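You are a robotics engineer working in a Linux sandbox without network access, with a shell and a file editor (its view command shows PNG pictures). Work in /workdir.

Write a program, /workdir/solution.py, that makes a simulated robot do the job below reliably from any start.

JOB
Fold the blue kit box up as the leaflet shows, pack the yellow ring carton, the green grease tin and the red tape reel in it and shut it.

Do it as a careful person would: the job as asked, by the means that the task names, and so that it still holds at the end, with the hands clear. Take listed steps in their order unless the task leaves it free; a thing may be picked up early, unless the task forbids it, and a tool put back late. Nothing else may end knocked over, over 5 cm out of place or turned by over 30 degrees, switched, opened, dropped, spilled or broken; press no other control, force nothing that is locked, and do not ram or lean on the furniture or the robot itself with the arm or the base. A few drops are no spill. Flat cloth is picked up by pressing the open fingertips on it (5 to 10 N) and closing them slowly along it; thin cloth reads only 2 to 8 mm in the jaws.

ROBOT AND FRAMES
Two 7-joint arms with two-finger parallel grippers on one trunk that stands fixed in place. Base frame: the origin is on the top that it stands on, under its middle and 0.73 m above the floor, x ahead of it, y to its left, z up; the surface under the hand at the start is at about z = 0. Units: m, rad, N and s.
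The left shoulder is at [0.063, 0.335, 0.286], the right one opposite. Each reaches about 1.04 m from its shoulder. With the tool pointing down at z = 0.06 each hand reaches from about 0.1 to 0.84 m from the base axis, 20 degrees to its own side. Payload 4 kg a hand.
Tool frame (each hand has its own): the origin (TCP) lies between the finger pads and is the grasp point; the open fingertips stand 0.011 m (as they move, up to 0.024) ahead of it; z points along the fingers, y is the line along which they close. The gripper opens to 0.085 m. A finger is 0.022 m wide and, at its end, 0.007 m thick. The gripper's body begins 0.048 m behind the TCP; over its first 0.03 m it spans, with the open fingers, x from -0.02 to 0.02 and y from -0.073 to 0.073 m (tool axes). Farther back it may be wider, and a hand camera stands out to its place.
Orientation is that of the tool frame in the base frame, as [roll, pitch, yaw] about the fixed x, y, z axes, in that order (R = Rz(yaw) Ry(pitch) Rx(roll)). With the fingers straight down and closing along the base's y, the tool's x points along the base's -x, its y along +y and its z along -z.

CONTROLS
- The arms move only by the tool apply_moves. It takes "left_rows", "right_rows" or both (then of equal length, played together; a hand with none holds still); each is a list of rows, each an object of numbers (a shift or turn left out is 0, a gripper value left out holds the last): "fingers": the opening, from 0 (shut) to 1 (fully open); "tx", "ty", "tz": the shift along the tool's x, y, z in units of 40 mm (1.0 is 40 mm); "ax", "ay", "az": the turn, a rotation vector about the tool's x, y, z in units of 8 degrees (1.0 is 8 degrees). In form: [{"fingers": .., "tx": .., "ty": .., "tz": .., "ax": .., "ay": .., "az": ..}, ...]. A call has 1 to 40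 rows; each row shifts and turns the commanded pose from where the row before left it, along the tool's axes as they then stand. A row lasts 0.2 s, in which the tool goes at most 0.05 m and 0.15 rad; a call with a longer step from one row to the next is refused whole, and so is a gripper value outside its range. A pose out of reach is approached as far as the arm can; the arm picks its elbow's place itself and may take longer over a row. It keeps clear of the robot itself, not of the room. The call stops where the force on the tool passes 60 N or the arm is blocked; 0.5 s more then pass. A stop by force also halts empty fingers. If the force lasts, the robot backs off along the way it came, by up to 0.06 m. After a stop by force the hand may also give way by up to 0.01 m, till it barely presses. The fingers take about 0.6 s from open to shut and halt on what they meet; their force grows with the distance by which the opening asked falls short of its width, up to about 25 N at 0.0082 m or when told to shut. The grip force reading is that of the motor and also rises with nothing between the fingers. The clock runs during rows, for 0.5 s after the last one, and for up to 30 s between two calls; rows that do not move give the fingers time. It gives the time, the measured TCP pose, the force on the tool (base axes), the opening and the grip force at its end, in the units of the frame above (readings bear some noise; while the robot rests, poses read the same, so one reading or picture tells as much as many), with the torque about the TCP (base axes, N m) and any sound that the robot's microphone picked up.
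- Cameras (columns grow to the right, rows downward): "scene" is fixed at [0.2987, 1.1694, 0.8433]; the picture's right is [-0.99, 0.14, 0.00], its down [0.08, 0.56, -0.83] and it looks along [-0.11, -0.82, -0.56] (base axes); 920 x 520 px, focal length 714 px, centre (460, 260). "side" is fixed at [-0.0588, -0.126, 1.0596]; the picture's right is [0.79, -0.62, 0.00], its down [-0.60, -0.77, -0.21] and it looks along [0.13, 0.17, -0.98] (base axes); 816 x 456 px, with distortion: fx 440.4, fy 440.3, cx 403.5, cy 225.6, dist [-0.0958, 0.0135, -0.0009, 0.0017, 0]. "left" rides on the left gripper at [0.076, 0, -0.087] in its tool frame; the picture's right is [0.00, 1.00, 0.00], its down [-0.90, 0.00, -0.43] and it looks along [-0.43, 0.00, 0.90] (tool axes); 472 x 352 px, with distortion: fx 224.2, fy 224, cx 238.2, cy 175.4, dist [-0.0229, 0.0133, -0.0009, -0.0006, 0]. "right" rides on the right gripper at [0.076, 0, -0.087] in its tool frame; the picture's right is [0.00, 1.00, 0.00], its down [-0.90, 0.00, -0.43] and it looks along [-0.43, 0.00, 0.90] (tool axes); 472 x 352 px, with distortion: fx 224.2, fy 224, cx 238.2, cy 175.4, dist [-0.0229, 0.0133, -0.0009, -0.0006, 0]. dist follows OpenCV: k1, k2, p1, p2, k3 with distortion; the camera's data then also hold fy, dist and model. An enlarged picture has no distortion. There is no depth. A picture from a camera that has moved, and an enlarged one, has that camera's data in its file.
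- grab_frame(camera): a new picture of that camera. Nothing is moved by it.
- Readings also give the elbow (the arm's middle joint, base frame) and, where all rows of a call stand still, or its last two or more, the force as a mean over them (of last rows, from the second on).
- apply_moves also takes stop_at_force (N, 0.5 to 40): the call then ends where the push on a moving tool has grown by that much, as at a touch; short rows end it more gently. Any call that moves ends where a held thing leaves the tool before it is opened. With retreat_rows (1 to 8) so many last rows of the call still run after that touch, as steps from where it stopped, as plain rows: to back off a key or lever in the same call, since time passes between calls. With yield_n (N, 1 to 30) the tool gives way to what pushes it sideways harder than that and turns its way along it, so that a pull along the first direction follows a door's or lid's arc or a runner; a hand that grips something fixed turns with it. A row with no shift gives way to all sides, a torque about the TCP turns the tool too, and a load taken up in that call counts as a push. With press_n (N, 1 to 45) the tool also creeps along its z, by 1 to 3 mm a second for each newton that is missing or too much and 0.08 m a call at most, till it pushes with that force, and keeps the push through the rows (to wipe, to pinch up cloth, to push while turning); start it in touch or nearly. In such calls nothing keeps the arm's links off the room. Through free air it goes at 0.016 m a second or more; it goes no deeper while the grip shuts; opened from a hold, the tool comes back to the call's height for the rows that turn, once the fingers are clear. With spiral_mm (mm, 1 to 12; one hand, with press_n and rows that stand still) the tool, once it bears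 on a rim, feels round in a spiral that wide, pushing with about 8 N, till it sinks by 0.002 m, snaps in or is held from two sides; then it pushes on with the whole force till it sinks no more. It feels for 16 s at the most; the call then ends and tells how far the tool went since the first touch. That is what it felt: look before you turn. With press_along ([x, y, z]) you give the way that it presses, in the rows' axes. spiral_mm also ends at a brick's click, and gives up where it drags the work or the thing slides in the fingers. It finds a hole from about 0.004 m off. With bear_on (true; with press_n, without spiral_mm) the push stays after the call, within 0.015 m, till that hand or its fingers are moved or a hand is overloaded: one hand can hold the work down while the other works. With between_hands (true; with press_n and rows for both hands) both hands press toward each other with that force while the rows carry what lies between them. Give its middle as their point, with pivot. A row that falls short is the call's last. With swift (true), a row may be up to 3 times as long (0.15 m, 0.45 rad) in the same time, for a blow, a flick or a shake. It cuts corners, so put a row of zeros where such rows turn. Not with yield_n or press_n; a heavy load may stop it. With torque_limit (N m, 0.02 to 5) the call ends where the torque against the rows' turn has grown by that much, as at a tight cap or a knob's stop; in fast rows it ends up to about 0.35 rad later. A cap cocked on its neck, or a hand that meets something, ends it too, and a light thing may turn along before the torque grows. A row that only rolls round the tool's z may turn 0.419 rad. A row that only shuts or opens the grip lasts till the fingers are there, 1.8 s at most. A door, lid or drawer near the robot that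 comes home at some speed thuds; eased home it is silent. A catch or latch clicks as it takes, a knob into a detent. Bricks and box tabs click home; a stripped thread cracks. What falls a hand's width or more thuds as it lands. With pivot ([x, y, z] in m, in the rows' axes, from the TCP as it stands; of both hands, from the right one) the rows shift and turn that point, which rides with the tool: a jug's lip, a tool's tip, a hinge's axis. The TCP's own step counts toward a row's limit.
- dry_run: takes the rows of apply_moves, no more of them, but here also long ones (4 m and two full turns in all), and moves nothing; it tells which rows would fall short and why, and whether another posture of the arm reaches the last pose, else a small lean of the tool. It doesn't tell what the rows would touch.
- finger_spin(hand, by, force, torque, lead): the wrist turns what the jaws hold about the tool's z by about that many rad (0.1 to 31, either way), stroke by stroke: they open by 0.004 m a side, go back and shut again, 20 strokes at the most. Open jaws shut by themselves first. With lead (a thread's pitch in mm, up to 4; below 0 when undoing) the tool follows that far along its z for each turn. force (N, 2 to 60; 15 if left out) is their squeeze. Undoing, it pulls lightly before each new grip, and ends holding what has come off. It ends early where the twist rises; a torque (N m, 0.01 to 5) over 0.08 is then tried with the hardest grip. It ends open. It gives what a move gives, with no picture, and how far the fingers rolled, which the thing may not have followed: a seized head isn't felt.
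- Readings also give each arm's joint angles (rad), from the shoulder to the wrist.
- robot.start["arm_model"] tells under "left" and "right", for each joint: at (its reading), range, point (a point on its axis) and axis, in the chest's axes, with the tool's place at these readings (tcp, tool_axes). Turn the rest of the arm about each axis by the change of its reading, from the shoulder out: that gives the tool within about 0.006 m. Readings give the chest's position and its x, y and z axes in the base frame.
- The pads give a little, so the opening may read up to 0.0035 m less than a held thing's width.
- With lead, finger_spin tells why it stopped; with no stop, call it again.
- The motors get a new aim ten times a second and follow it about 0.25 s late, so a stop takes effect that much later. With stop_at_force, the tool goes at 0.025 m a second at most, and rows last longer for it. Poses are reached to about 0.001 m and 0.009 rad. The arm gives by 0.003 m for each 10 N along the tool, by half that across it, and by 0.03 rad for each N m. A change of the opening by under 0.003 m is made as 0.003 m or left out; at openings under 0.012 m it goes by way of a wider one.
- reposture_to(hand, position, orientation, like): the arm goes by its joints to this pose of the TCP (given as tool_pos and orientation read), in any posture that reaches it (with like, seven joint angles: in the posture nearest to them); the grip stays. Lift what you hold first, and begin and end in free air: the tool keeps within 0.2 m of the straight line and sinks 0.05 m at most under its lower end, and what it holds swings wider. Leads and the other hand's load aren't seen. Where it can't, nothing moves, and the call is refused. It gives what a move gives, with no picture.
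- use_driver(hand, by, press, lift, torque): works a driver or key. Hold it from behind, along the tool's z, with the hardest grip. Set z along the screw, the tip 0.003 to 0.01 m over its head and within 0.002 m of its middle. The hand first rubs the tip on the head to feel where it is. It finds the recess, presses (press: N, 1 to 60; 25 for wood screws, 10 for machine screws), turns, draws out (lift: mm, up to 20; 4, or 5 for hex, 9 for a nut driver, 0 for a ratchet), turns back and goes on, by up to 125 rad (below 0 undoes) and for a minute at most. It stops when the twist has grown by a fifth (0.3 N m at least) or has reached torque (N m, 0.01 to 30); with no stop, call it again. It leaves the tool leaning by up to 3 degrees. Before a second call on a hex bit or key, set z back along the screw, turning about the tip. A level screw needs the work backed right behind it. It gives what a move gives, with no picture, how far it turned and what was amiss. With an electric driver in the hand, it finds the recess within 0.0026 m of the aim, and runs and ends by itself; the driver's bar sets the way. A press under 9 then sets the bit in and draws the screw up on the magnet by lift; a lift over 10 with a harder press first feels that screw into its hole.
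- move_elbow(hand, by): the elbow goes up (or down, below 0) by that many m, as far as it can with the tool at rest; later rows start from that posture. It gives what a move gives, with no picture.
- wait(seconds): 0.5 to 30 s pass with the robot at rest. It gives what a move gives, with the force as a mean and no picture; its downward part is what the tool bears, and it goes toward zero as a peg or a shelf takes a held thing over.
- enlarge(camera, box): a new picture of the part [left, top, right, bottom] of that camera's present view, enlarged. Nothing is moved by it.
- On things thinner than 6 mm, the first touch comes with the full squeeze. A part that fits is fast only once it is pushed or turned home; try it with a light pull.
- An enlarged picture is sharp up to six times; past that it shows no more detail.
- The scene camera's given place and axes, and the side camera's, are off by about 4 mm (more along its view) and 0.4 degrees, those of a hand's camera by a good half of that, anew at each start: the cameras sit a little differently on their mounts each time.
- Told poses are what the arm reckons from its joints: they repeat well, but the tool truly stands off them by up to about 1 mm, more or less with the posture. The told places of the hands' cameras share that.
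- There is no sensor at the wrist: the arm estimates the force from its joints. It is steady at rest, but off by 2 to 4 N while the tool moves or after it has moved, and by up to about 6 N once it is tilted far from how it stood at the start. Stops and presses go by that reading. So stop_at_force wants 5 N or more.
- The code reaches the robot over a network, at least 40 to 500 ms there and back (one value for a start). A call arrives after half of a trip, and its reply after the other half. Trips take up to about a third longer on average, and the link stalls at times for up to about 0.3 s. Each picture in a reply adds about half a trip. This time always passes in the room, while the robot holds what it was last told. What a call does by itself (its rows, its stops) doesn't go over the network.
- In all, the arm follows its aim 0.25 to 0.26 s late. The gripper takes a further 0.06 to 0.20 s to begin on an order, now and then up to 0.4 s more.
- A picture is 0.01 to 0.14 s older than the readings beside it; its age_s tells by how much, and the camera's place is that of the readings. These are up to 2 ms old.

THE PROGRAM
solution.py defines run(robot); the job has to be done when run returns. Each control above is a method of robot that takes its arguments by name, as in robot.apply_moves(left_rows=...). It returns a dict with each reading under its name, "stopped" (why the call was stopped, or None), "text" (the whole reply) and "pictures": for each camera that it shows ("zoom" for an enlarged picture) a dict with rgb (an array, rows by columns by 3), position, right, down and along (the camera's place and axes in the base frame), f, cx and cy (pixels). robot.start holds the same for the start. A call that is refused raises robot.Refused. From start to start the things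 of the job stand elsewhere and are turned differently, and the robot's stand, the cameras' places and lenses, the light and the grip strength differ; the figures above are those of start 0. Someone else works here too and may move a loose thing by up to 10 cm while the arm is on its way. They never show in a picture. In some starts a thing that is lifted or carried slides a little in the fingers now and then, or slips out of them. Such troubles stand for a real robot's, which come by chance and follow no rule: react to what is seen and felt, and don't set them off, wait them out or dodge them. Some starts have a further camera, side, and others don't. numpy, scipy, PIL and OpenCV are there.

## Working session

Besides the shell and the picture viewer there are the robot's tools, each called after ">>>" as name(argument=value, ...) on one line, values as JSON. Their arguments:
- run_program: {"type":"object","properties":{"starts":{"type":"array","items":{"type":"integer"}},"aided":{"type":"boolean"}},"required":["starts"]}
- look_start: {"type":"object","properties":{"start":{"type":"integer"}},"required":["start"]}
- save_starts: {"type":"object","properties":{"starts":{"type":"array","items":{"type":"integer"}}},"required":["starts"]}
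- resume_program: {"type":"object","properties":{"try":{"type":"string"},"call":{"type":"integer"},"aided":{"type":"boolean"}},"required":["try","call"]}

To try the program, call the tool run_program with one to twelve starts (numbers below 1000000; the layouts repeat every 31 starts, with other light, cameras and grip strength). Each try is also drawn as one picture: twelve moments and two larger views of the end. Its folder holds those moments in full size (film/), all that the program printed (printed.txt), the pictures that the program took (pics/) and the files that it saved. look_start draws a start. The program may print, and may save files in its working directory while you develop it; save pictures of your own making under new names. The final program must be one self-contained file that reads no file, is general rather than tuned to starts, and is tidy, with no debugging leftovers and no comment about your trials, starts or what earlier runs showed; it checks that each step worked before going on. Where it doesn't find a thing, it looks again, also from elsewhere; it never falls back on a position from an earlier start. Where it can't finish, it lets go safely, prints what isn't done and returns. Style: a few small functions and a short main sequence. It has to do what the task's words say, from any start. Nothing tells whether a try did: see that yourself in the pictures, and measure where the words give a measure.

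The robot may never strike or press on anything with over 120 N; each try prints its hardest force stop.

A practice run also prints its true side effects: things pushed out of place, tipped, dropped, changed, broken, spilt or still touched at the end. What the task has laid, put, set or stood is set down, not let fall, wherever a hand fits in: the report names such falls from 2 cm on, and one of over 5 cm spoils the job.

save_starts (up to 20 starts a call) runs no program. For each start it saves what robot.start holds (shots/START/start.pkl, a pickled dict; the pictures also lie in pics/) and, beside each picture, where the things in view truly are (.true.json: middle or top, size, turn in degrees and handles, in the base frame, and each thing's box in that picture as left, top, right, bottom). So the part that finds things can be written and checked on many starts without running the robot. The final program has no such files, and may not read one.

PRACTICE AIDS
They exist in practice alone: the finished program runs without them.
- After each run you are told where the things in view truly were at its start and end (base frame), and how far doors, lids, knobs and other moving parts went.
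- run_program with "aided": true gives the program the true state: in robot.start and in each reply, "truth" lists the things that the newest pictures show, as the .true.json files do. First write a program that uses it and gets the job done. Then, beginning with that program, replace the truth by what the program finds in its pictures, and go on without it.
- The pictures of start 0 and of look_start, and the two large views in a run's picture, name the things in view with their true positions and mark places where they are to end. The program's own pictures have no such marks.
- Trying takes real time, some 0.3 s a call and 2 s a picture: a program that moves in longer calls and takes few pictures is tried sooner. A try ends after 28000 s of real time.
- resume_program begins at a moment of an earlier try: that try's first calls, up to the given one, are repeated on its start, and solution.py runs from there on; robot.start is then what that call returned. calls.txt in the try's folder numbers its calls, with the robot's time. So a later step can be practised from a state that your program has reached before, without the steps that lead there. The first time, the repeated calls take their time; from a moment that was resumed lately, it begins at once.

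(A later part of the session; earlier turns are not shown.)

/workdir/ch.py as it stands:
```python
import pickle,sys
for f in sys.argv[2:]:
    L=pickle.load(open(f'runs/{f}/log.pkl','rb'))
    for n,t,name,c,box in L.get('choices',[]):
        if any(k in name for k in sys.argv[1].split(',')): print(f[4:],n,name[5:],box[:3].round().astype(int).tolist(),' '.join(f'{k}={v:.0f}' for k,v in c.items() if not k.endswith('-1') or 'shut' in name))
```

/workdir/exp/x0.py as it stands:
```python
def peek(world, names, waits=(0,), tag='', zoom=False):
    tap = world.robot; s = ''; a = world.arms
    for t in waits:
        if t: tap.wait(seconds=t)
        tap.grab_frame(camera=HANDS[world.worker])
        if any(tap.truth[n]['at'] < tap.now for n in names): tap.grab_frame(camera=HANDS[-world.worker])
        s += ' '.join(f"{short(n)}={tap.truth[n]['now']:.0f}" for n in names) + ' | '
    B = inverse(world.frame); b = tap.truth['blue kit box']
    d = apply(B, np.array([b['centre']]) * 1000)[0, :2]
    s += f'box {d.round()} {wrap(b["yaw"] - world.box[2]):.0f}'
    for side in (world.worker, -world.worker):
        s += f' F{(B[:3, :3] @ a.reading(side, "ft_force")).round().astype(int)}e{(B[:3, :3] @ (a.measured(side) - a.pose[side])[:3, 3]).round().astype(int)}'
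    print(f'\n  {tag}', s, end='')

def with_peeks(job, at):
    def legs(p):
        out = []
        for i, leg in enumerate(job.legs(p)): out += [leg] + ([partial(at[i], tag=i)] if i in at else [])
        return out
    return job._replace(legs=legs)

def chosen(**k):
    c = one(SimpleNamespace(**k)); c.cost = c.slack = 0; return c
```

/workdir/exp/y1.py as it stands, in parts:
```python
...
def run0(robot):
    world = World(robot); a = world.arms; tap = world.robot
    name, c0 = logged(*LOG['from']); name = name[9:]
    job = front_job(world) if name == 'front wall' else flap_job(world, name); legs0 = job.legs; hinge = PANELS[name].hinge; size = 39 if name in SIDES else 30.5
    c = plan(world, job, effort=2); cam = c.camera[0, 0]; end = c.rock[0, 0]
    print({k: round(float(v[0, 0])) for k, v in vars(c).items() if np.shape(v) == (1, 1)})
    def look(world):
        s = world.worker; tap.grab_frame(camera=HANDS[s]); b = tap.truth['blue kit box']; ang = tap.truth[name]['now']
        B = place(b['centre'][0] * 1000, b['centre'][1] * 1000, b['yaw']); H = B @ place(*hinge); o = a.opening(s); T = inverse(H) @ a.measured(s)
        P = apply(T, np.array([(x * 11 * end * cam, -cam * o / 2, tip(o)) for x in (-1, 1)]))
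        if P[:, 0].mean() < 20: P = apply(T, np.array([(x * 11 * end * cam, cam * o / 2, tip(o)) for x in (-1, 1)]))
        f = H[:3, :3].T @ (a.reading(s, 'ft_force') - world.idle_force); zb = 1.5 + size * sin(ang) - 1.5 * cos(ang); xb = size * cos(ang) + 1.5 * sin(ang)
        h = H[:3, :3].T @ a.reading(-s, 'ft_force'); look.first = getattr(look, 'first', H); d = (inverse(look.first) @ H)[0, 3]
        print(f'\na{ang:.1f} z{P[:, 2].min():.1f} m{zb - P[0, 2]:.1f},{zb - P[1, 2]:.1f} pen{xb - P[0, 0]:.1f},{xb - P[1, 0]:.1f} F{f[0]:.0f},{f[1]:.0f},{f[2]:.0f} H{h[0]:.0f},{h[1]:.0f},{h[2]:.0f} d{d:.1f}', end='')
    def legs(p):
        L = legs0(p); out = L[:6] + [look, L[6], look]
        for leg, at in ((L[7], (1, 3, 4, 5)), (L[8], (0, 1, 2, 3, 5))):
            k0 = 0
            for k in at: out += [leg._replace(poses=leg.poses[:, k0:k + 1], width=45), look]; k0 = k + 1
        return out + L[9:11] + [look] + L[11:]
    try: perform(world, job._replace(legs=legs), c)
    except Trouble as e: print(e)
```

>>> run_program(starts=[2,3,5,6,11,14], aided=true)

```text
start 2: the program ran to its end; ended at 507 s after 212 calls; force stops 0; side effects: none; picture: runs/088_start2/film.png
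truly, at the start (base frame, m): blue kit box middle [0.107, -0.17, 0.002], turned 164.0 degrees; yellow ring carton middle [0.179, 0.061, 0.009], turned -179.0 degrees; blue kit box inside top [0.107, -0.171, 0.003], turned 164.0 degrees; green grease tin middle [0.151, -0.65, 0.009], turned 105.0 degrees; red tape reel middle [0.276, -0.556, 0.009], turned -164.0 degrees; leaflet middle [0.436, -0.208, 0.133], turned -87.0 degrees; blue kit box left front ear middle [0.232, -0.099, 0.002], turned to 0.0 degrees (shut 90.0, open 0.0); blue kit box left side middle [0.205, -0.197, 0.002], turned to 0.0 degrees (shut 90.0, open 0.0); blue kit box inner wall middle [0.147, -0.028, 0.002], turned to 0.0 degrees (shut 90.0, open 0.0); blue kit box wall top middle [0.141, -0.05, 0.002], turned to 0.0 degrees (shut 90.0, open 0.0); blue kit box front wall middle [0.135, -0.072, 0.002], turned to -0.0 degrees (shut 90.0, open 0.0); blue kit box left back ear middle [0.177, -0.294, 0.002], turned to 0.0 degrees (shut 90.0, open 0.0); blue kit box right front ear middle [0.038, -0.043, 0.002], turned to 0.0 degrees (shut 90.0, open 0.0); blue kit box back wall middle [0.08, -0.267, 0.002], turned to -0.0 degrees (shut 90.0, open 0.0); blue kit box right side middle [0.01, -0.142, 0.002], turned to 0.0 degrees (shut 90.0, open 0.0)
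truly, at the end (base frame, m): blue kit box middle [0.233, -0.019, 0.002], turned 13.0 degrees; yellow ring carton middle [0.283, 0.604, 0.009], turned 0.0 degrees; blue kit box inside top [0.233, -0.017, 0.003], turned 13.0 degrees; green grease tin middle [0.151, -0.65, 0.009], turned 105.0 degrees; red tape reel middle [0.276, -0.556, 0.009], turned -164.0 degrees; blue kit box right side middle [0.312, 0.0, 0.021], turned to 92.0 degrees (shut 90.0, open 0.0); blue kit box right back ear middle [0.272, 0.071, 0.02], turned to 88.1 degrees (shut 90.0, open 0.0); blue kit box right front ear middle [0.306, -0.082, 0.02], turned to 89.5 degrees (shut 90.0, open 0.0); blue kit box back wall middle [0.21, 0.08, 0.002], turned to 0.0 degrees (shut 90.0, open 0.0); blue kit box wall top middle [0.251, -0.095, 0.041], turned to 89.2 degrees (shut 90.0, open 0.0); blue kit box inner wall middle [0.25, -0.091, 0.021], turned to 89.8 degrees (shut 90.0, open 0.0); blue kit box front wall middle [0.252, -0.098, 0.021], turned to 89.2 degrees (shut 90.0, open 0.0); blue kit box left back ear middle [0.157, 0.045, 0.021], turned to 86.9 degrees (shut 90.0, open 0.0); blue kit box left side middle [0.153, -0.037, 0.021], turned to 88.8 degrees (shut 90.0, open 0.0); blue kit box right lid wing middle [0.277, 0.197, 0.002], turned to 0.3 degrees (shut 90.0, open 0.0); blue kit box left front ear middle [0.195, -0.108, 0.021], turned to 89.5 degrees (shut 90.0, open 0.0)
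truly, parts that move: blue kit box left front ear turns from 90 (shut) to 0 (open) degrees: 0 at the start, -33.7 to 92.9 on the way, 89.5 at the end; blue kit box left side turns from 90 (shut) to 0 (open) degrees: 0 at the start, 0 to 88.8 on the way, 88.8 at the end; blue kit box inner wall turns from 90 (shut) to 0 (open) degrees: 0 at the start, 0 to 99.3 on the way, 89.8 at the end; blue kit box wall top turns from 90 (shut) to 0 (open) degrees: 0 at the start, -0.1 to 89.3 on the way, 89.2 at the end; blue kit box front wall turns from 90 (shut) to 0 (open) degrees: -0 at the start, -0 to 90.8 on the way, 89.2 at the end; blue kit box left back ear turns from 90 (shut) to 0 (open) degrees: 0 at the start, -33.7 to 88.7 on the way, 86.9 at the end; blue kit box right front ear turns from 90 (shut) to 0 (open) degrees: 0 at the start, -37.5 to 92.9 on the way, 89.5 at the end; blue kit box back wall turns from 90 (shut) to 0 (open) degrees: -0 at the start, -0.1 to 0.4 on the way, 0 at the end
[24 36s] set ring carton aside L6/15
[41 77s] move box R7/17
[53 107s] move box R1/15
[61 129s] move box R1/24
[68 147s] left side R4/8 > ls=85 mv1 
[87 183s] right side L18/-2 > rs=86 mv2 
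[104 219s] right front ear L2/8 > rfe=89 rs=86 mv2 
[118 256s] left front ear L3/14 > lfe=90 ls=85 mv3 
[131 287s] right back ear R4/4 > rbe=88 rs=87 mv1 
[145 321s] left back ear R6/2 > lbe=87 ls=85 mv1 
[158 351s] front wall L3/-1 > fw=89 wt=89 iw=90 mv3 clicks 2
[180 414s] left lid wing R4/-2 > llw=94 mv2 
[197 453s] move box L2/8
[204 481s] move box R6/10
STOP before move the box [91, 90, 90, 0, 0, 0, 93, 89, 88, 97, 91, 90, 90, 0]
end 506s cpu 106

start 3: the program ran to its end; ended at 699 s after 251 calls; force stops 0; side effects: kit box flap is still touched; picture: runs/088_start3/film.png
truly, at the start (base frame, m): blue kit box middle [0.362, -0.31, 0.002], turned -130.0 degrees; yellow ring carton middle [-0.007, -0.235, 0.009], turned 156.0 degrees; blue kit box inside top [0.363, -0.311, 0.003], turned -130.0 degrees; green grease tin middle [0.348, -0.586, 0.009], turned -23.0 degrees; red tape reel middle [0.452, -0.605, 0.009], turned -134.0 degrees; leaflet middle [0.46, -0.005, 0.133], turned -42.0 degrees; blue kit box right lid wing middle [0.457, -0.508, 0.002], turned to 0.0 degrees (shut 90.0, open 0.0); blue kit box right back ear middle [0.375, -0.451, 0.002], turned to 0.0 degrees (shut 90.0, open 0.0); blue kit box lid middle [0.513, -0.436, 0.002], turned to 0.0 degrees (shut 90.0, open 0.0); blue kit box back wall middle [0.44, -0.374, 0.002], turned to -0.0 degrees (shut 90.0, open 0.0); blue kit box lid flap middle [0.584, -0.494, 0.002], turned to 0.0 degrees (shut 90.0, open 0.0); blue kit box left side middle [0.427, -0.232, 0.002], turned to 0.0 degrees (shut 90.0, open 0.0); blue kit box left front ear middle [0.348, -0.166, 0.002], turned to 0.0 degrees (shut 90.0, open 0.0); blue kit box right side middle [0.297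, -0.387, 0.002], turned to 0.0 degrees (shut 90.0, open 0.0); blue kit box left back ear middle [0.504, -0.296, 0.002], turned to 0.0 degrees (shut 90.0, open 0.0); blue kit box left lid wing middle [0.574, -0.367, 0.002], turned to 0.0 degrees (shut 90.0, open 0.0)
truly, at the end (base frame, m): blue kit box middle [0.328, -0.21, 0.009], turned -148.0 degrees; yellow ring carton middle [-0.007, -0.235, 0.009], turned 156.0 degrees; blue kit box inside top [0.329, -0.211, 0.01], turned -148.0 degrees; green grease tin middle [0.348, -0.586, 0.009], turned -23.0 degrees; red tape reel middle [0.452, -0.605, 0.009], turned -134.0 degrees; blue kit box lid flap middle [0.471, -0.437, 0.077], turned to 48.7 degrees (shut 90.0, open 0.0); blue kit box wall top middle [0.288, -0.147, 0.055], turned to 91.0 degrees (shut 90.0, open 0.0); blue kit box left side middle [0.398, -0.168, 0.029], turned to 89.0 degrees (shut 90.0, open 0.0); blue kit box inner wall middle [0.289, -0.148, 0.036], turned to 87.9 degrees (shut 90.0, open 0.0); blue kit box front wall middle [0.286, -0.142, 0.036], turned to 89.2 degrees (shut 90.0, open 0.0); blue kit box right side middle [0.26, -0.255, 0.029], turned to 89.4 degrees (shut 90.0, open 0.0); blue kit box left back ear middle [0.421, -0.246, 0.021], turned to 87.6 degrees (shut 90.0, open 0.0); blue kit box left front ear middle [0.336, -0.115, 0.036], turned to 89.5 degrees (shut 90.0, open 0.0); blue kit box right back ear middle [0.32, -0.309, 0.021], turned to 89.8 degrees (shut 90.0, open 0.0); blue kit box right front ear middle [0.239, -0.176, 0.036], turned to 89.5 degrees (shut 90.0, open 0.0); blue kit box back wall middle [0.381, -0.295, 0.006], turned to 19.4 degrees (shut 90.0, open 0.0)
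truly, parts that move: blue kit box right lid wing turns from 90 (shut) to 0 (open) degrees: 0 at the start, 0 to 94.4 on the way, 94.4 at the end; blue kit box right back ear turns from 90 (shut) to 0 (open) degrees: 0 at the start, -38 to 90.3 on the way, 89.8 at the end; blue kit box lid turns from 90 (shut) to 0 (open) degrees: 0 at the start, -0.4 to 11.3 on the way, 6.4 at the end; blue kit box back wall turns from 90 (shut) to 0 (open) degrees: -0 at the start, -0.2 to 21.7 on the way, 19.4 at the end; blue kit box lid flap turns from 90 (shut) to 0 (open) degrees: 0 at the start, 0 to 79.8 on the way, 48.7 at the end; blue kit box left side turns from 90 (shut) to 0 (open) degrees: 0 at the start, 0 to 89.2 on the way, 89 at the end; blue kit box left front ear turns from 90 (shut) to 0 (open) degrees: 0 at the start, -32.3 to 90.7 on the way, 89.5 at the end; blue kit box right side turns from 90 (shut) to 0 (open) degrees: 0 at the start, 0 to 90 on the way, 89.4 at the end
[27 41s] left side L5/14 > ls=84 mv1 
[44 77s] right side R11/-1 > rs=87 mv1 
[61 111s] right back ear R1/6 > rbe=90 rs=87 mv2 
[73 140s] left front ear L1/15 > lfe=88 ls=85 mv1 
[85 169s] left back ear R2/15 > lbe=88 ls=85 mv1 
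[97 199s] right front ear L6/1 > rfe=88 rs=87 mv1 
[109 229s] move box R1/17
[117 250s] front wall L1/10 > fw=89 wt=91 iw=88 mv2 clicks 2
[140 304s] left lid wing R3/2 > llw=88 mv3 
[161 348s] right lid wing R3/3 > rlw=94 mv4 
[183 393s] lid flap R3/14 > lf=48 mv2 
[201 426s] raise lid R1/15 > bw=15 l=7 mv1 
[214 455s] raise lid R1/15 Trouble: the box has moved
Trouble: no way was found to pack the ring carton
Trouble: no way was found to pack the ring carton
Trouble: no way was found to pack the ring carton
Trouble: no way was found to pack the ring carton
Trouble: no way was found to pack the ring carton
Trouble: no way was found to pack the ring carton
Trouble: no way was found to pack the ring carton
Gave up; not done: pack the ring carton and all that follows it.
end 698s cpu 302

start 5: the program ran to its end; ended at 137 s after 81 calls; force stops 0; side effects: none; picture: runs/088_start5/film.png
truly, at the start (base frame, m): blue kit box middle [0.328, -0.334, 0.002], turned -166.0 degrees; yellow ring carton middle [0.131, -0.06, 0.009], turned 167.0 degrees; blue kit box inside top [0.328, -0.336, 0.003], turned -166.0 degrees; green grease tin middle [0.609, -0.382, 0.009], turned -56.0 degrees; red tape reel middle [0.568, -0.585, 0.009], turned -146.0 degrees; leaflet middle [0.443, -0.052, 0.133], turned -57.0 degrees; blue kit box lid middle [0.375, -0.526, 0.002], turned to 0.0 degrees (shut 90.0, open 0.0); blue kit box lid flap middle [0.397, -0.615, 0.002], turned to 0.0 degrees (shut 90.0, open 0.0); blue kit box left lid wing middle [0.465, -0.506, 0.002], turned to 0.0 degrees (shut 90.0, open 0.0); blue kit box inner wall middle [0.292, -0.192, 0.002], turned to 0.0 degrees (shut 90.0, open 0.0); blue kit box left front ear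 middle [0.401, -0.211, 0.002], turned to 0.0 degrees (shut 90.0, open 0.0); blue kit box right lid wing middle [0.286, -0.55, 0.002], turned to 0.0 degrees (shut 90.0, open 0.0); blue kit box back wall middle [0.352, -0.433, 0.002], turned to -0.0 degrees (shut 90.0, open 0.0); blue kit box wall top middle [0.298, -0.214, 0.002], turned to 0.0 degrees (shut 90.0, open 0.0); blue kit box left back ear middle [0.45, -0.408, 0.002], turned to 0.0 degrees (shut 90.0, open 0.0); blue kit box front wall middle [0.303, -0.236, 0.002], turned to -0.0 degrees (shut 90.0, open 0.0)
truly, at the end (base frame, m): blue kit box middle [0.317, -0.344, 0.002], turned -166.0 degrees; yellow ring carton middle [0.131, -0.06, 0.009], turned 167.0 degrees; blue kit box inside top [0.318, -0.346, 0.003], turned -166.0 degrees; green grease tin middle [0.609, -0.382, 0.009], turned -56.0 degrees; red tape reel middle [0.568, -0.585, 0.009], turned -146.0 degrees; blue kit box left side middle [0.415, -0.32, 0.002], turned to 0.0 degrees (shut 90.0, open 0.0); blue kit box front wall middle [0.293, -0.246, 0.002], turned to 0.1 degrees (shut 90.0, open 0.0); blue kit box right side middle [0.219, -0.369, 0.002], turned to 0.1 degrees (shut 90.0, open 0.0); blue kit box right front ear middle [0.194, -0.269, 0.002], turned to 0.2 degrees (shut 90.0, open 0.0); blue kit box wall top middle [0.287, -0.224, 0.002], turned to -0.0 degrees (shut 90.0, open 0.0); blue kit box left front ear middle [0.39, -0.22, 0.002], turned to 0.0 degrees (shut 90.0, open 0.0); blue kit box inner wall middle [0.282, -0.202, 0.002], turned to -0.0 degrees (shut 90.0, open 0.0); blue kit box left back ear middle [0.44, -0.417, 0.002], turned to 0.3 degrees (shut 90.0, open 0.0); blue kit box back wall middle [0.342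, -0.442, 0.002], turned to -0.0 degrees (shut 90.0, open 0.0); blue kit box right back ear middle [0.244, -0.466, 0.002], turned to 0.1 degrees (shut 90.0, open 0.0); blue kit box left lid wing middle [0.455, -0.516, 0.002], turned to -0.0 degrees (shut 90.0, open 0.0)
truly, parts that move: blue kit box lid turns from 90 (shut) to 0 (open) degrees: 0 at the start, -0.1 to 0 on the way, -0.1 at the end; blue kit box lid flap turns from 90 (shut) to 0 (open) degrees: 0 at the start, 0 to 0 on the way, -0 at the end; blue kit box left lid wing turns from 90 (shut) to 0 (open) degrees: 0 at the start, 0 to 0 on the way, -0 at the end; blue kit box inner wall turns from 90 (shut) to 0 (open) degrees: 0 at the start, 0 to 0 on the way, -0 at the end; blue kit box left front ear turns from 90 (shut) to 0 (open) degrees: 0 at the start, 0 to 0 on the way, 0 at the end; blue kit box right lid wing turns from 90 (shut) to 0 (open) degrees: 0 at the start, 0 to 0 on the way, 0 at the end; blue kit box back wall turns from 90 (shut) to 0 (open) degrees: -0 at the start, -0 to 0.1 on the way, -0 at the end; blue kit box wall top turns from 90 (shut) to 0 (open) degrees: 0 at the start, 0 to 0 on the way, -0 at the end
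[23 36s] left side R8/9 Trouble: the edge has slipped off the pad
[43 74s] left side R5/5 Trouble: the edge has slipped off the pad
[62 106s] left side R4/4 Trouble: the edge has slipped off the pad
STOP before fold the left side [0, 0, 0, 0, 0, 0, 0, 0, 0, 0, 0, 0, 0, 0]
end 136s cpu 13

start 6: the program ran to its end; ended at 414 s after 164 calls; force stops 0; side effects: none; picture: runs/088_start6/film.png
truly, at the start (base frame, m): blue kit box middle [0.198, 0.189, 0.002], turned 170.0 degrees; yellow ring carton middle [0.278, 0.418, 0.009], turned -8.0 degrees; blue kit box inside top [0.198, 0.187, 0.003], turned 170.0 degrees; green grease tin middle [0.269, -0.265, 0.009], turned 58.0 degrees; red tape reel middle [0.139, -0.178, 0.009], turned 111.0 degrees; leaflet middle [0.508, 0.114, 0.133], turned -95.0 degrees; blue kit box left lid wing middle [0.253, -0.024, 0.002], turned to 0.0 degrees (shut 90.0, open 0.0); blue kit box left back ear middle [0.28, 0.072, 0.002], turned to 0.0 degrees (shut 90.0, open 0.0); white wheel adapter middle [0.295, 0.7, 0.03], turned -20.0 degrees; blue kit box left side middle [0.298, 0.171, 0.002], turned to 0.0 degrees (shut 90.0, open 0.0); blue kit box lid middle [0.163, -0.005, 0.002], turned to 0.0 degrees (shut 90.0, open 0.0); blue kit box back wall middle [0.18, 0.089, 0.002], turned to -0.0 degrees (shut 90.0, open 0.0); blue kit box lid flap middle [0.147, -0.096, 0.002], turned to 0.0 degrees (shut 90.0, open 0.0); blue kit box right lid wing middle [0.073, 0.008, 0.002], turned to 0.0 degrees (shut 90.0, open 0.0); blue kit box left front ear middle [0.315, 0.272, 0.002], turned to 0.0 degrees (shut 90.0, open 0.0); blue kit box right back ear middle [0.081, 0.108, 0.002], turned to 0.0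 degrees (shut 90.0, open 0.0)
truly, at the end (base frame, m): blue kit box middle [0.401, 0.45, 0.002], turned 108.0 degrees; yellow ring carton middle [0.163, 0.639, 0.009], turned 180.0 degrees; blue kit box inside top [0.399, 0.449, 0.003], turned 108.0 degrees; green grease tin middle [0.269, -0.265, 0.009], turned 58.0 degrees; red tape reel middle [0.139, -0.178, 0.009], turned 111.0 degrees; blue kit box right side middle [0.376, 0.529, 0.021], turned to 86.1 degrees (shut 90.0, open 0.0); blue kit box left back ear middle [0.342, 0.369, 0.021], turned to 85.9 degrees (shut 90.0, open 0.0); blue kit box left side middle [0.425, 0.372, 0.021], turned to 90.6 degrees (shut 90.0, open 0.0); blue kit box right front ear middle [0.458, 0.529, 0.023], turned to 87.9 degrees (shut 90.0, open 0.0); blue kit box right back ear middle [0.28, 0.512, 0.02], turned to -36.1 degrees (shut 90.0, open 0.0); blue kit box back wall middle [0.304, 0.419, 0.002], turned to 0.1 degrees (shut 90.0, open 0.0); blue kit box front wall middle [0.497, 0.48, 0.002], turned to 0.1 degrees (shut 90.0, open 0.0); blue kit box wall top middle [0.519, 0.487, 0.002], turned to -0.0 degrees (shut 90.0, open 0.0); blue kit box left front ear middle [0.523, 0.388, 0.021], turned to -36.2 degrees (shut 90.0, open 0.0); blue kit box left lid wing middle [0.238, 0.302, 0.002], turned to 0.2 degrees (shut 90.0, open 0.0); blue kit box inner wall middle [0.541, 0.494, 0.002], turned to -0.0 degrees (shut 90.0, open 0.0)
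truly, parts that move: blue kit box left lid wing turns from 90 (shut) to 0 (open) degrees: 0 at the start, 0 to 0.2 on the way, 0.2 at the end; blue kit box left back ear turns from 90 (shut) to 0 (open) degrees: 0 at the start, -71 to 86 on the way, 85.9 at the end; blue kit box left side turns from 90 (shut) to 0 (open) degrees: 0 at the start, 0 to 158.3 on the way, 90.6 at the end; blue kit box lid turns from 90 (shut) to 0 (open) degrees: 0 at the start, -0.2 to 0 on the way, -0.2 at the end; blue kit box back wall turns from 90 (shut) to 0 (open) degrees: -0 at the start, -0 to 0.2 on the way, 0.1 at the end; blue kit box lid flap turns from 90 (shut) to 0 (open) degrees: 0 at the start, 0 to 0 on the way, 0 at the end; blue kit box right lid wing turns from 90 (shut) to 0 (open) degrees: 0 at the start, 0 to 0.1 on the way, 0.1 at the end; blue kit box left front ear turns from 90 (shut) to 0 (open) degrees: 0 at the start, -71 to 0 on the way, -36.2 at the end
[29 52s] move box R2/15
[36 75s] left side L22/0 Trouble: the edge has slipped off the pad
[53 110s] move box R2/18
[61 131s] move box R2/18
[68 150s] move box L4/15
[78 180s] left side R14/-0 > ls=90 mv1 
[96 223s] set ring carton aside L5/15
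[116 278s] move box R7/15
[123 297s] right side L4/4 > rs=86 mv1 
[140 340s] right front ear L3/16 > rfe=88 rs=86 mv3 
[153 379s] left back ear R6/3 > lbe=86 ls=91 mv2 
STOP before move the box [0, 0, 0, 0, 0, 0, 88, -36, 86, 0, 88, 88, -36, 0]
end 412s cpu 75

start 11: the program ran to its end; ended at 539 s after 233 calls; force stops 0; side effects: none; picture: runs/088_start11/film.png
truly, at the start (base frame, m): blue kit box middle [0.229, 0.183, 0.002], turned 165.0 degrees; yellow ring carton middle [0.18, 0.537, 0.009], turned 111.0 degrees; blue kit box inside top [0.229, 0.181, 0.003], turned 165.0 degrees; green grease tin middle [0.291, -0.16, 0.009], turned -126.0 degrees; red tape reel middle [0.099, -0.174, 0.009], turned 41.0 degrees; blue kit box left back ear middle [0.3, 0.059, 0.002], turned to 0.0 degrees (shut 90.0, open 0.0); blue kit box left lid wing middle [0.266, -0.034, 0.002], turned to 0.0 degrees (shut 90.0, open 0.0); blue kit box left side middle [0.327, 0.156, 0.002], turned to 0.0 degrees (shut 90.0, open 0.0); leaflet middle [0.503, 0.247, 0.133], turned -87.0 degrees; blue kit box back wall middle [0.203, 0.085, 0.002], turned to -0.0 degrees (shut 90.0, open 0.0); blue kit box lid middle [0.178, -0.007, 0.002], turned to 0.0 degrees (shut 90.0, open 0.0); blue kit box left front ear middle [0.354, 0.255, 0.002], turned to 0.0 degrees (shut 90.0, open 0.0); blue kit box lid flap middle [0.154, -0.096, 0.002], turned to 0.0 degrees (shut 90.0, open 0.0); blue kit box inner wall middle [0.268, 0.324, 0.002], turned to 0.0 degrees (shut 90.0, open 0.0); blue kit box wall top middle [0.262, 0.303, 0.002], turned to 0.0 degrees (shut 90.0, open 0.0); blue kit box right lid wing middle [0.089, 0.014, 0.002], turned to 0.0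 degrees (shut 90.0, open 0.0)
truly, at the end (base frame, m): blue kit box middle [0.245, 0.493, 0.002], turned -177.0 degrees; yellow ring carton middle [0.069, 0.706, 0.009], turned 0.0 degrees; blue kit box inside top [0.245, 0.491, 0.003], turned -177.0 degrees; green grease tin middle [0.291, -0.16, 0.009], turned -126.0 degrees; red tape reel middle [0.099, -0.174, 0.009], turned 41.0 degrees; blue kit box right side middle [0.162, 0.489, 0.021], turned to 86.6 degrees (shut 90.0, open 0.0); blue kit box right front ear middle [0.183, 0.569, 0.022], turned to 88.3 degrees (shut 90.0, open 0.0); blue kit box left side middle [0.329, 0.497, 0.021], turned to 81.7 degrees (shut 90.0, open 0.0); blue kit box left back ear middle [0.311, 0.416, 0.024], turned to 85.1 degrees (shut 90.0, open 0.0); blue kit box left front ear middle [0.301, 0.575, 0.024], turned to 88.5 degrees (shut 90.0, open 0.0); blue kit box right back ear middle [0.189, 0.408, 0.022], turned to 80.7 degrees (shut 90.0, open 0.0); blue kit box inner wall middle [0.239, 0.603, 0.034], turned to 57.3 degrees (shut 90.0, open 0.0); blue kit box back wall middle [0.25, 0.392, 0.002], turned to -0.0 degrees (shut 90.0, open 0.0); blue kit box front wall middle [0.24, 0.594, 0.007], turned to 15.8 degrees (shut 90.0, open 0.0); blue kit box wall top middle [0.239, 0.613, 0.016], turned to 53.8 degrees (shut 90.0, open 0.0); blue kit box lid middle [0.255, 0.296, 0.002], turned to 0.0 degrees (shut 90.0, open 0.0)
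truly, parts that move: blue kit box left back ear turns from 90 (shut) to 0 (open) degrees: 0 at the start, -18.9 to 85.4 on the way, 85.1 at the end; blue kit box left lid wing turns from 90 (shut) to 0 (open) degrees: 0 at the start, 0 to 0 on the way, 0 at the end; blue kit box left side turns from 90 (shut) to 0 (open) degrees: 0 at the start, 0 to 90.3 on the way, 81.7 at the end; blue kit box back wall turns from 90 (shut) to 0 (open) degrees: -0 at the start, -0 to 0.6 on the way, -0 at the end; blue kit box lid turns from 90 (shut) to 0 (open) degrees: 0 at the start, -0.7 to 0 on the way, 0 at the end; blue kit box left front ear turns from 90 (shut) to 0 (open) degrees: 0 at the start, -18.8 to 94.9 on the way, 88.5 at the end; blue kit box lid flap turns from 90 (shut) to 0 (open) degrees: 0 at the start, 0 to 0 on the way, 0 at the end; blue kit box inner wall turns from 90 (shut) to 0 (open) degrees: 0 at the start, 0 to 99.8 on the way, 57.3 at the end
[21 34s] left side R18/-0 > ls=82 mv2 
[41 78s] set ring carton aside L3/15 Trouble: the ring carton is not where it was
[49 100s] set ring carton aside L3/15
[63 127s] move box L4/16
[73 154s] right side L4/5 > rs=86 mv4 
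[92 197s] right front ear L2/16 > rfe=88 rs=86 mv4 
[105 233s] right back ear L5/10 > rbe=81 rs=87 mv3 
[117 265s] left back ear R9/10 > lbe=85 ls=82 mv2 
[128 295s] move box L1/19
[135 315s] left front ear L2/15 > lfe=88 ls=82 mv3 
[150 349s] front wall L5/3 > fw=52 wt=52 iw=57 mv2 clicks 0
[171 413s] front wall L2/1 Trouble: the card gives no resistance
[189 446s] front wall L2/4 Trouble: the edge has slipped off the pad
[208 478s] left side L8/10 > ls=82 mv2 
[220 504s] right side L10/15 > rs=87 mv5 
STOP before fold the front wall [12, 53, 57, 0, 0, 0, 86, 92, 87, 0, 88, 91, 82, 0]
end 538s cpu 84

start 14: the program ran to its end; ended at 446 s after 228 calls; force stops 0; side effects: none; picture: runs/088_start14/film.png
truly, at the start (base frame, m): blue kit box middle [0.15, -0.143, 0.002], turned 176.0 degrees; yellow ring carton middle [0.14, 0.153, 0.009], turned -41.0 degrees; blue kit box inside top [0.15, -0.144, 0.003], turned 176.0 degrees; green grease tin middle [0.098, -0.57, 0.009], turned 134.0 degrees; red tape reel middle [-0.002, -0.47, 0.009], turned -51.0 degrees; leaflet middle [0.445, -0.283, 0.133], turned -97.0 degrees; blue kit box left lid wing middle [0.229, -0.348, 0.002], turned to 0.0 degrees (shut 90.0, open 0.0); blue kit box left front ear middle [0.257, -0.047, 0.002], turned to 0.0 degrees (shut 90.0, open 0.0); blue kit box lid flap middle [0.132, -0.431, 0.002], turned to 0.0 degrees (shut 90.0, open 0.0); blue kit box left back ear middle [0.244, -0.249, 0.002], turned to 0.0 degrees (shut 90.0, open 0.0); blue kit box left side middle [0.251, -0.149, 0.002], turned to 0.0 degrees (shut 90.0, open 0.0); blue kit box lid middle [0.138, -0.339, 0.002], turned to 0.0 degrees (shut 90.0, open 0.0)
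truly, at the end (base frame, m): blue kit box middle [0.4, 0.126, 0.002], turned 132.0 degrees; yellow ring carton middle [0.14, 0.153, 0.009], turned -41.0 degrees; blue kit box inside top [0.399, 0.125, 0.003], turned 132.0 degrees; green grease tin middle [0.098, -0.57, 0.009], turned 134.0 degrees; red tape reel middle [-0.002, -0.47, 0.009], turned -51.0 degrees; blue kit box left side middle [0.456, 0.064, 0.021], turned to 85.2 degrees (shut 90.0, open 0.0); blue kit box right side middle [0.343, 0.189, 0.021], turned to 79.0 degrees (shut 90.0, open 0.0); blue kit box right front ear middle [0.418, 0.224, 0.025], turned to 88.3 degrees (shut 90.0, open 0.0); blue kit box left front ear middle [0.498, 0.134, 0.023], turned to 90.0 degrees (shut 90.0, open 0.0); blue kit box left back ear middle [0.382, 0.028, 0.023], turned to 88.4 degrees (shut 90.0, open 0.0); blue kit box right back ear middle [0.299, 0.12, 0.025], turned to 88.4 degrees (shut 90.0, open 0.0); blue kit box inner wall middle [0.48, 0.197, 0.038], turned to 4.3 degrees (shut 90.0, open 0.0); blue kit box front wall middle [0.475, 0.193, 0.008], turned to 19.0 degrees (shut 90.0, open 0.0); blue kit box wall top middle [0.488, 0.204, 0.018], turned to 93.6 degrees (shut 90.0, open 0.0); blue kit box back wall middle [0.325, 0.058, 0.002], turned to 0.0 degrees (shut 90.0, open 0.0); blue kit box left lid wing middle [0.313, -0.076, 0.002], turned to 0.0 degrees (shut 90.0, open 0.0)
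truly, parts that move: blue kit box left lid wing turns from 90 (shut) to 0 (open) degrees: 0 at the start, 0 to 0.1 on the way, 0 at the end; blue kit box left front ear turns from 90 (shut) to 0 (open) degrees: 0 at the start, -33.8 to 119.8 on the way, 90 at the end; blue kit box lid flap turns from 90 (shut) to 0 (open) degrees: 0 at the start, 0 to 0 on the way, 0 at the end; blue kit box left back ear turns from 90 (shut) to 0 (open) degrees: 0 at the start, -33.8 to 88.6 on the way, 88.4 at the end; blue kit box left side turns from 90 (shut) to 0 (open) degrees: 0 at the start, -1 to 86.1 on the way, 85.2 at the end; blue kit box lid turns from 90 (shut) to 0 (open) degrees: 0 at the start, -0.3 to 0 on the way, -0 at the end; blue kit box front wall turns from 90 (shut) to 0 (open) degrees: -0 at the start, -5.4 to 81.8 on the way, 19 at the end; blue kit box wall top turns from 90 (shut) to 0 (open) degrees: 0 at the start, -1.6 to 156.3 on the way, 93.6 at the end
[20 24s] move box R5/16
[32 53s] move box R1/16 Trouble: the box has moved
[42 70s] left side R13/-1 > ls=85 mv1 
[58 101s] move box R1/13
[65 118s] right side L3/7 > rs=86 mv1 
[84 150s] left back ear R1/15 > lbe=89 ls=85 mv1 
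[96 181s] right front ear L2/14 > rfe=88 rs=86 mv1 
[108 210s] right back ear R2/4 > rbe=89 rs=86 mv2 
[119 236s] left front ear L12/0 > lfe=90 ls=85 mv2 
[135 274s] front wall L17/-1 Trouble: the card gives no resistance
[165 343s] front wall L12/-1 Trouble: the card gives no resistance
[184 368s] move box L1/15
[194 396s] front wall L2/10 Trouble: the card gives no resistance
[215 423s] left side L4/14 > ls=85 mv3 
STOP before fold the front wall [15, 100, 0, 0, 0, 0, 86, 90, 88, 0, 82, 87, 89, 0]
end 446s cpu 77
```

```bash
cd /workdir && sed -i "s/    c = plan(world, job, effort=2); cam/    c0.frame = world.frame[None, None]; c = c0 if hasattr(c0, 'rock') else plan(world, job, effort=2); verbose(); cam/" exp/y1.py && ./mk2 exp/r1.py exp/x0.py exp/x6.py exp/y1.py && python ch.py "left side,front wall" 088_start5 088_start6 088_start11 088_start14 088_start2 088_start3
```

```text
start5 23 the left side [329, -335, 194] side=-1 hold_x=44 hold_y=-14 hold_yaw=81 hold_lean=-30 hold_sway=3 camera=-1 along=0 roll=-9 rock=-1 squeeze=6
start5 43 the left side [324, -339, -166] side=-1 hold_x=45 hold_y=-6 hold_yaw=85 hold_lean=-30 hold_sway=4 camera=-1 along=-7 roll=-3 rock=1 squeeze=6
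start5 62 the left side [322, -341, -166] side=-1 hold_x=44 hold_y=-31 hold_yaw=86 hold_lean=-29 hold_sway=6 camera=-1 along=20 roll=-9 rock=-1 squeeze=6
start6 36 the left side [239, 184, 170] side=1 hold_x=45 hold_y=51 hold_yaw=-26 hold_lean=-19 hold_sway=12 camera=1 along=-13 roll=13 rock=1 squeeze=6
start6 78 the left side [253, 176, -190] side=-1 hold_x=31 hold_y=7 hold_yaw=77 hold_lean=20 hold_sway=-2 camera=1 along=15 roll=-5 rock=-1 squeeze=6
start11 21 the left side [228, 182, 165] side=-1 hold_x=45 hold_y=-65 hold_yaw=-90 hold_lean=30 hold_sway=-18 camera=1 along=45 roll=-11 rock=1 squeeze=6
start11 150 the front wall [242, 480, -178] side=1 hold_x=-4 hold_y=60 hold_yaw=127 hold_lean=18 hold_sway=-6 camera=-1 along=-5 roll=-3 rock=1 squeeze=6
start11 171 the front wall [241, 484, -178] side=1 hold_x=-8 hold_y=44 hold_yaw=120 hold_lean=30 hold_sway=-4 camera=-1 along=-8 roll=-2 rock=-1 squeeze=6
start11 189 the front wall [241, 484, -178] side=1 hold_x=3 hold_y=53 hold_yaw=118 hold_lean=28 hold_sway=-2 camera=-1 along=2 roll=-4 rock=1 squeeze=6
start11 208 the left side [244, 489, -178] side=1 hold_x=43 hold_y=4 hold_yaw=101 hold_lean=30 hold_sway=2 camera=1 along=16 roll=5 rock=-1 squeeze=6
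start14 42 the left side [307, 48, 148] side=-1 hold_x=45 hold_y=-44 hold_yaw=-68 hold_lean=26 hold_sway=-3 camera=1 along=38 roll=-2 rock=1 squeeze=6
start14 135 the front wall [476, 196, 131] side=1 hold_x=5 hold_y=62 hold_yaw=53 hold_lean=14 hold_sway=5 camera=1 along=10 roll=10 rock=1 squeeze=6
start14 165 the front wall [472, 194, 131] side=1 hold_x=9 hold_y=69 hold_yaw=-15 hold_lean=-17 hold_sway=1 camera=1 along=9 roll=10 rock=1 squeeze=6
start14 194 the front wall [399, 122, 132] side=1 hold_x=-4 hold_y=70 hold_yaw=38 hold_lean=9 hold_sway=5 camera=-1 along=-4 roll=-0 rock=1 squeeze=6
start14 215 the left side [398, 122, 132] side=1 hold_x=39 hold_y=-6 hold_yaw=-46 hold_lean=23 hold_sway=3 camera=-1 along=7 roll=7 rock=1 squeeze=6
start2 68 the left side [363, 194, 119] side=-1 hold_x=45 hold_y=-34 hold_yaw=-43 hold_lean=20 hold_sway=3 camera=1 along=32 roll=0 rock=1 squeeze=6
start2 158 the front wall [368, 197, 120] side=1 hold_x=5 hold_y=70 hold_yaw=-197 hold_lean=21 hold_sway=-0 camera=-1 along=6 roll=0 rock=1 squeeze=6
start3 27 the left side [362, -310, -130] side=1 hold_x=42 hold_y=-43 hold_yaw=49 hold_lean=25 hold_sway=-1 camera=-1 along=43 roll=0 rock=-1 squeeze=6
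start3 117 the front wall [344, -239, -145] side=1 hold_x=-7 hold_y=70 hold_yaw=37 hold_lean=11 hold_sway=4 camera=-1 along=-7 roll=0 rock=-1 squeeze=6
```

>>> resume_program(try="088_start5", call=43, aided=true)

```text
start 5: the program ran to its end; ended at 110 s after 33 calls; force stops 0; side effects: kit box is still touched; picture: runs/089_start5/film.png
truly, at the start (base frame, m): blue kit box middle [0.328, -0.334, 0.002], turned -166.0 degrees; yellow ring carton middle [0.131, -0.06, 0.009], turned 167.0 degrees; blue kit box inside top [0.328, -0.336, 0.003], turned -166.0 degrees; green grease tin middle [0.609, -0.382, 0.009], turned -56.0 degrees; red tape reel middle [0.568, -0.585, 0.009], turned -146.0 degrees; leaflet middle [0.443, -0.052, 0.133], turned -57.0 degrees; blue kit box lid middle [0.375, -0.526, 0.002], turned to 0.0 degrees (shut 90.0, open 0.0); blue kit box lid flap middle [0.397, -0.615, 0.002], turned to 0.0 degrees (shut 90.0, open 0.0); blue kit box left lid wing middle [0.465, -0.506, 0.002], turned to 0.0 degrees (shut 90.0, open 0.0); blue kit box inner wall middle [0.292, -0.192, 0.002], turned to 0.0 degrees (shut 90.0, open 0.0); blue kit box left front ear middle [0.401, -0.211, 0.002], turned to 0.0 degrees (shut 90.0, open 0.0); blue kit box right lid wing middle [0.286, -0.55, 0.002], turned to 0.0 degrees (shut 90.0, open 0.0); blue kit box back wall middle [0.352, -0.433, 0.002], turned to -0.0 degrees (shut 90.0, open 0.0); blue kit box wall top middle [0.298, -0.214, 0.002], turned to 0.0 degrees (shut 90.0, open 0.0); blue kit box left back ear middle [0.45, -0.408, 0.002], turned to 0.0 degrees (shut 90.0, open 0.0); blue kit box front wall middle [0.303, -0.236, 0.002], turned to -0.0 degrees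 (shut 90.0, open 0.0)
truly, at the end (base frame, m): blue kit box middle [0.321, -0.345, 0.002], turned -166.0 degrees; yellow ring carton middle [0.131, -0.06, 0.009], turned 167.0 degrees; blue kit box inside top [0.322, -0.346, 0.003], turned -166.0 degrees; green grease tin middle [0.609, -0.382, 0.009], turned -56.0 degrees; red tape reel middle [0.568, -0.585, 0.009], turned -146.0 degrees; blue kit box left side middle [0.42, -0.32, 0.002], turned to 0.0 degrees (shut 90.0, open 0.0); blue kit box right side middle [0.223, -0.37, 0.002], turned to 0.1 degrees (shut 90.0, open 0.0); blue kit box front wall middle [0.297, -0.247, 0.002], turned to 0.1 degrees (shut 90.0, open 0.0); blue kit box right front ear middle [0.198, -0.27, 0.002], turned to 0.1 degrees (shut 90.0, open 0.0); blue kit box left back ear middle [0.444, -0.417, 0.002], turned to 0.2 degrees (shut 90.0, open 0.0); blue kit box left front ear middle [0.394, -0.221, 0.002], turned to 0.1 degrees (shut 90.0, open 0.0); blue kit box wall top middle [0.291, -0.224, 0.002], turned to -0.0 degrees (shut 90.0, open 0.0); blue kit box back wall middle [0.346, -0.443, 0.002], turned to 0.1 degrees (shut 90.0, open 0.0); blue kit box right back ear middle [0.249, -0.467, 0.002], turned to 0.1 degrees (shut 90.0, open 0.0); blue kit box inner wall middle [0.285, -0.203, 0.002], turned to -0.0 degrees (shut 90.0, open 0.0); blue kit box left lid wing middle [0.46, -0.516, 0.002], turned to -0.0 degrees (shut 90.0, open 0.0)
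truly, parts that move: blue kit box lid turns from 90 (shut) to 0 (open) degrees: 0 at the start, 0 to 0 on the way, -0 at the end; blue kit box lid flap turns from 90 (shut) to 0 (open) degrees: 0 at the start, 0 to 0 on the way, 0 at the end; blue kit box left lid wing turns from 90 (shut) to 0 (open) degrees: 0 at the start, 0 to 0 on the way, -0 at the end; blue kit box inner wall turns from 90 (shut) to 0 (open) degrees: 0 at the start, 0 to 0 on the way, -0 at the end; blue kit box left front ear turns from 90 (shut) to 0 (open) degrees: 0 at the start, 0 to 0.1 on the way, 0.1 at the end; blue kit box right lid wing turns from 90 (shut) to 0 (open) degrees: 0 at the start, 0 to 0 on the way, 0 at the end; blue kit box back wall turns from 90 (shut) to 0 (open) degrees: -0 at the start, -0 to 0.1 on the way, 0.1 at the end; blue kit box wall top turns from 90 (shut) to 0 (open) degrees: 0 at the start, 0 to 0 on the way, -0 at the end
{'side': -1, 'hold_x': 45, 'hold_y': -6, 'hold_yaw': 85, 'hold_lean': -30, 'hold_sway': 4, 'camera': -1, 'along': -7, 'roll': -3, 'rock': 1, 'squeeze': 6}
[43 75s] left side R0/0
  push -1 F[ 1 -1  6]e[0.9 1.2 4.2] F[ 2 -9 24]e[ 0.9  3.2 17.8] F[  2 -11  29]e[ 0.9  3.2 21. ]
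a0.0 z9.1 m-9.1,-9.1 pen-10.0,-13.2 F-1,-0,-0 H-2,9,29 d0.0
  push 1 F[-6  0  2]e[-4.4  0.6  2.3] F[-11   1   2]e[-9.3  1.7  3.6] F[-13   2   0]e[-10.6   2.2   3.7]
a0.0 z-0.3 m0.3,0.3 pen0.8,-2.4 F13,-2,0 H-4,7,28 d-1.7
a6.9 z2.3 m0.1,2.4 pen0.3,-2.9 F13,-3,-1 H-5,6,28 d-3.6
a-0.0 z3.0 m-7.6,-3.0 pen10.6,7.4 F0,2,-0 H-5,6,27 d-3.6
a-0.0 z2.5 m-7.1,-2.5 pen11.4,11.5 F0,2,2 H-5,6,27 d-3.9
a-0.0 z2.6 m-7.2,-2.6 pen10.5,12.5 F-1,2,1 H-5,5,27 d-3.9
a0.0 z3.7 m-8.3,-3.7 pen9.9,12.0 F0,1,-1 H-5,6,27 d-3.9
a0.0 z7.1 m-11.6,-7.1 pen10.9,13.0 F1,1,-0 H-5,5,27 d-3.9
a0.0 z10.6 m-13.7,-10.6 pen12.3,14.4 F-0,1,-2 H-5,5,27 d-3.9
a0.0 z13.4 m-15.0,-13.4 pen14.0,15.4 F0,1,-2 H-5,5,27 d-3.9
a0.0 z19.6 m-19.6,-20.8 pen18.1,18.2 F2,-0,-2 H-5,5,27 d-3.9 the edge has slipped off the pad
end 110s cpu 2
```

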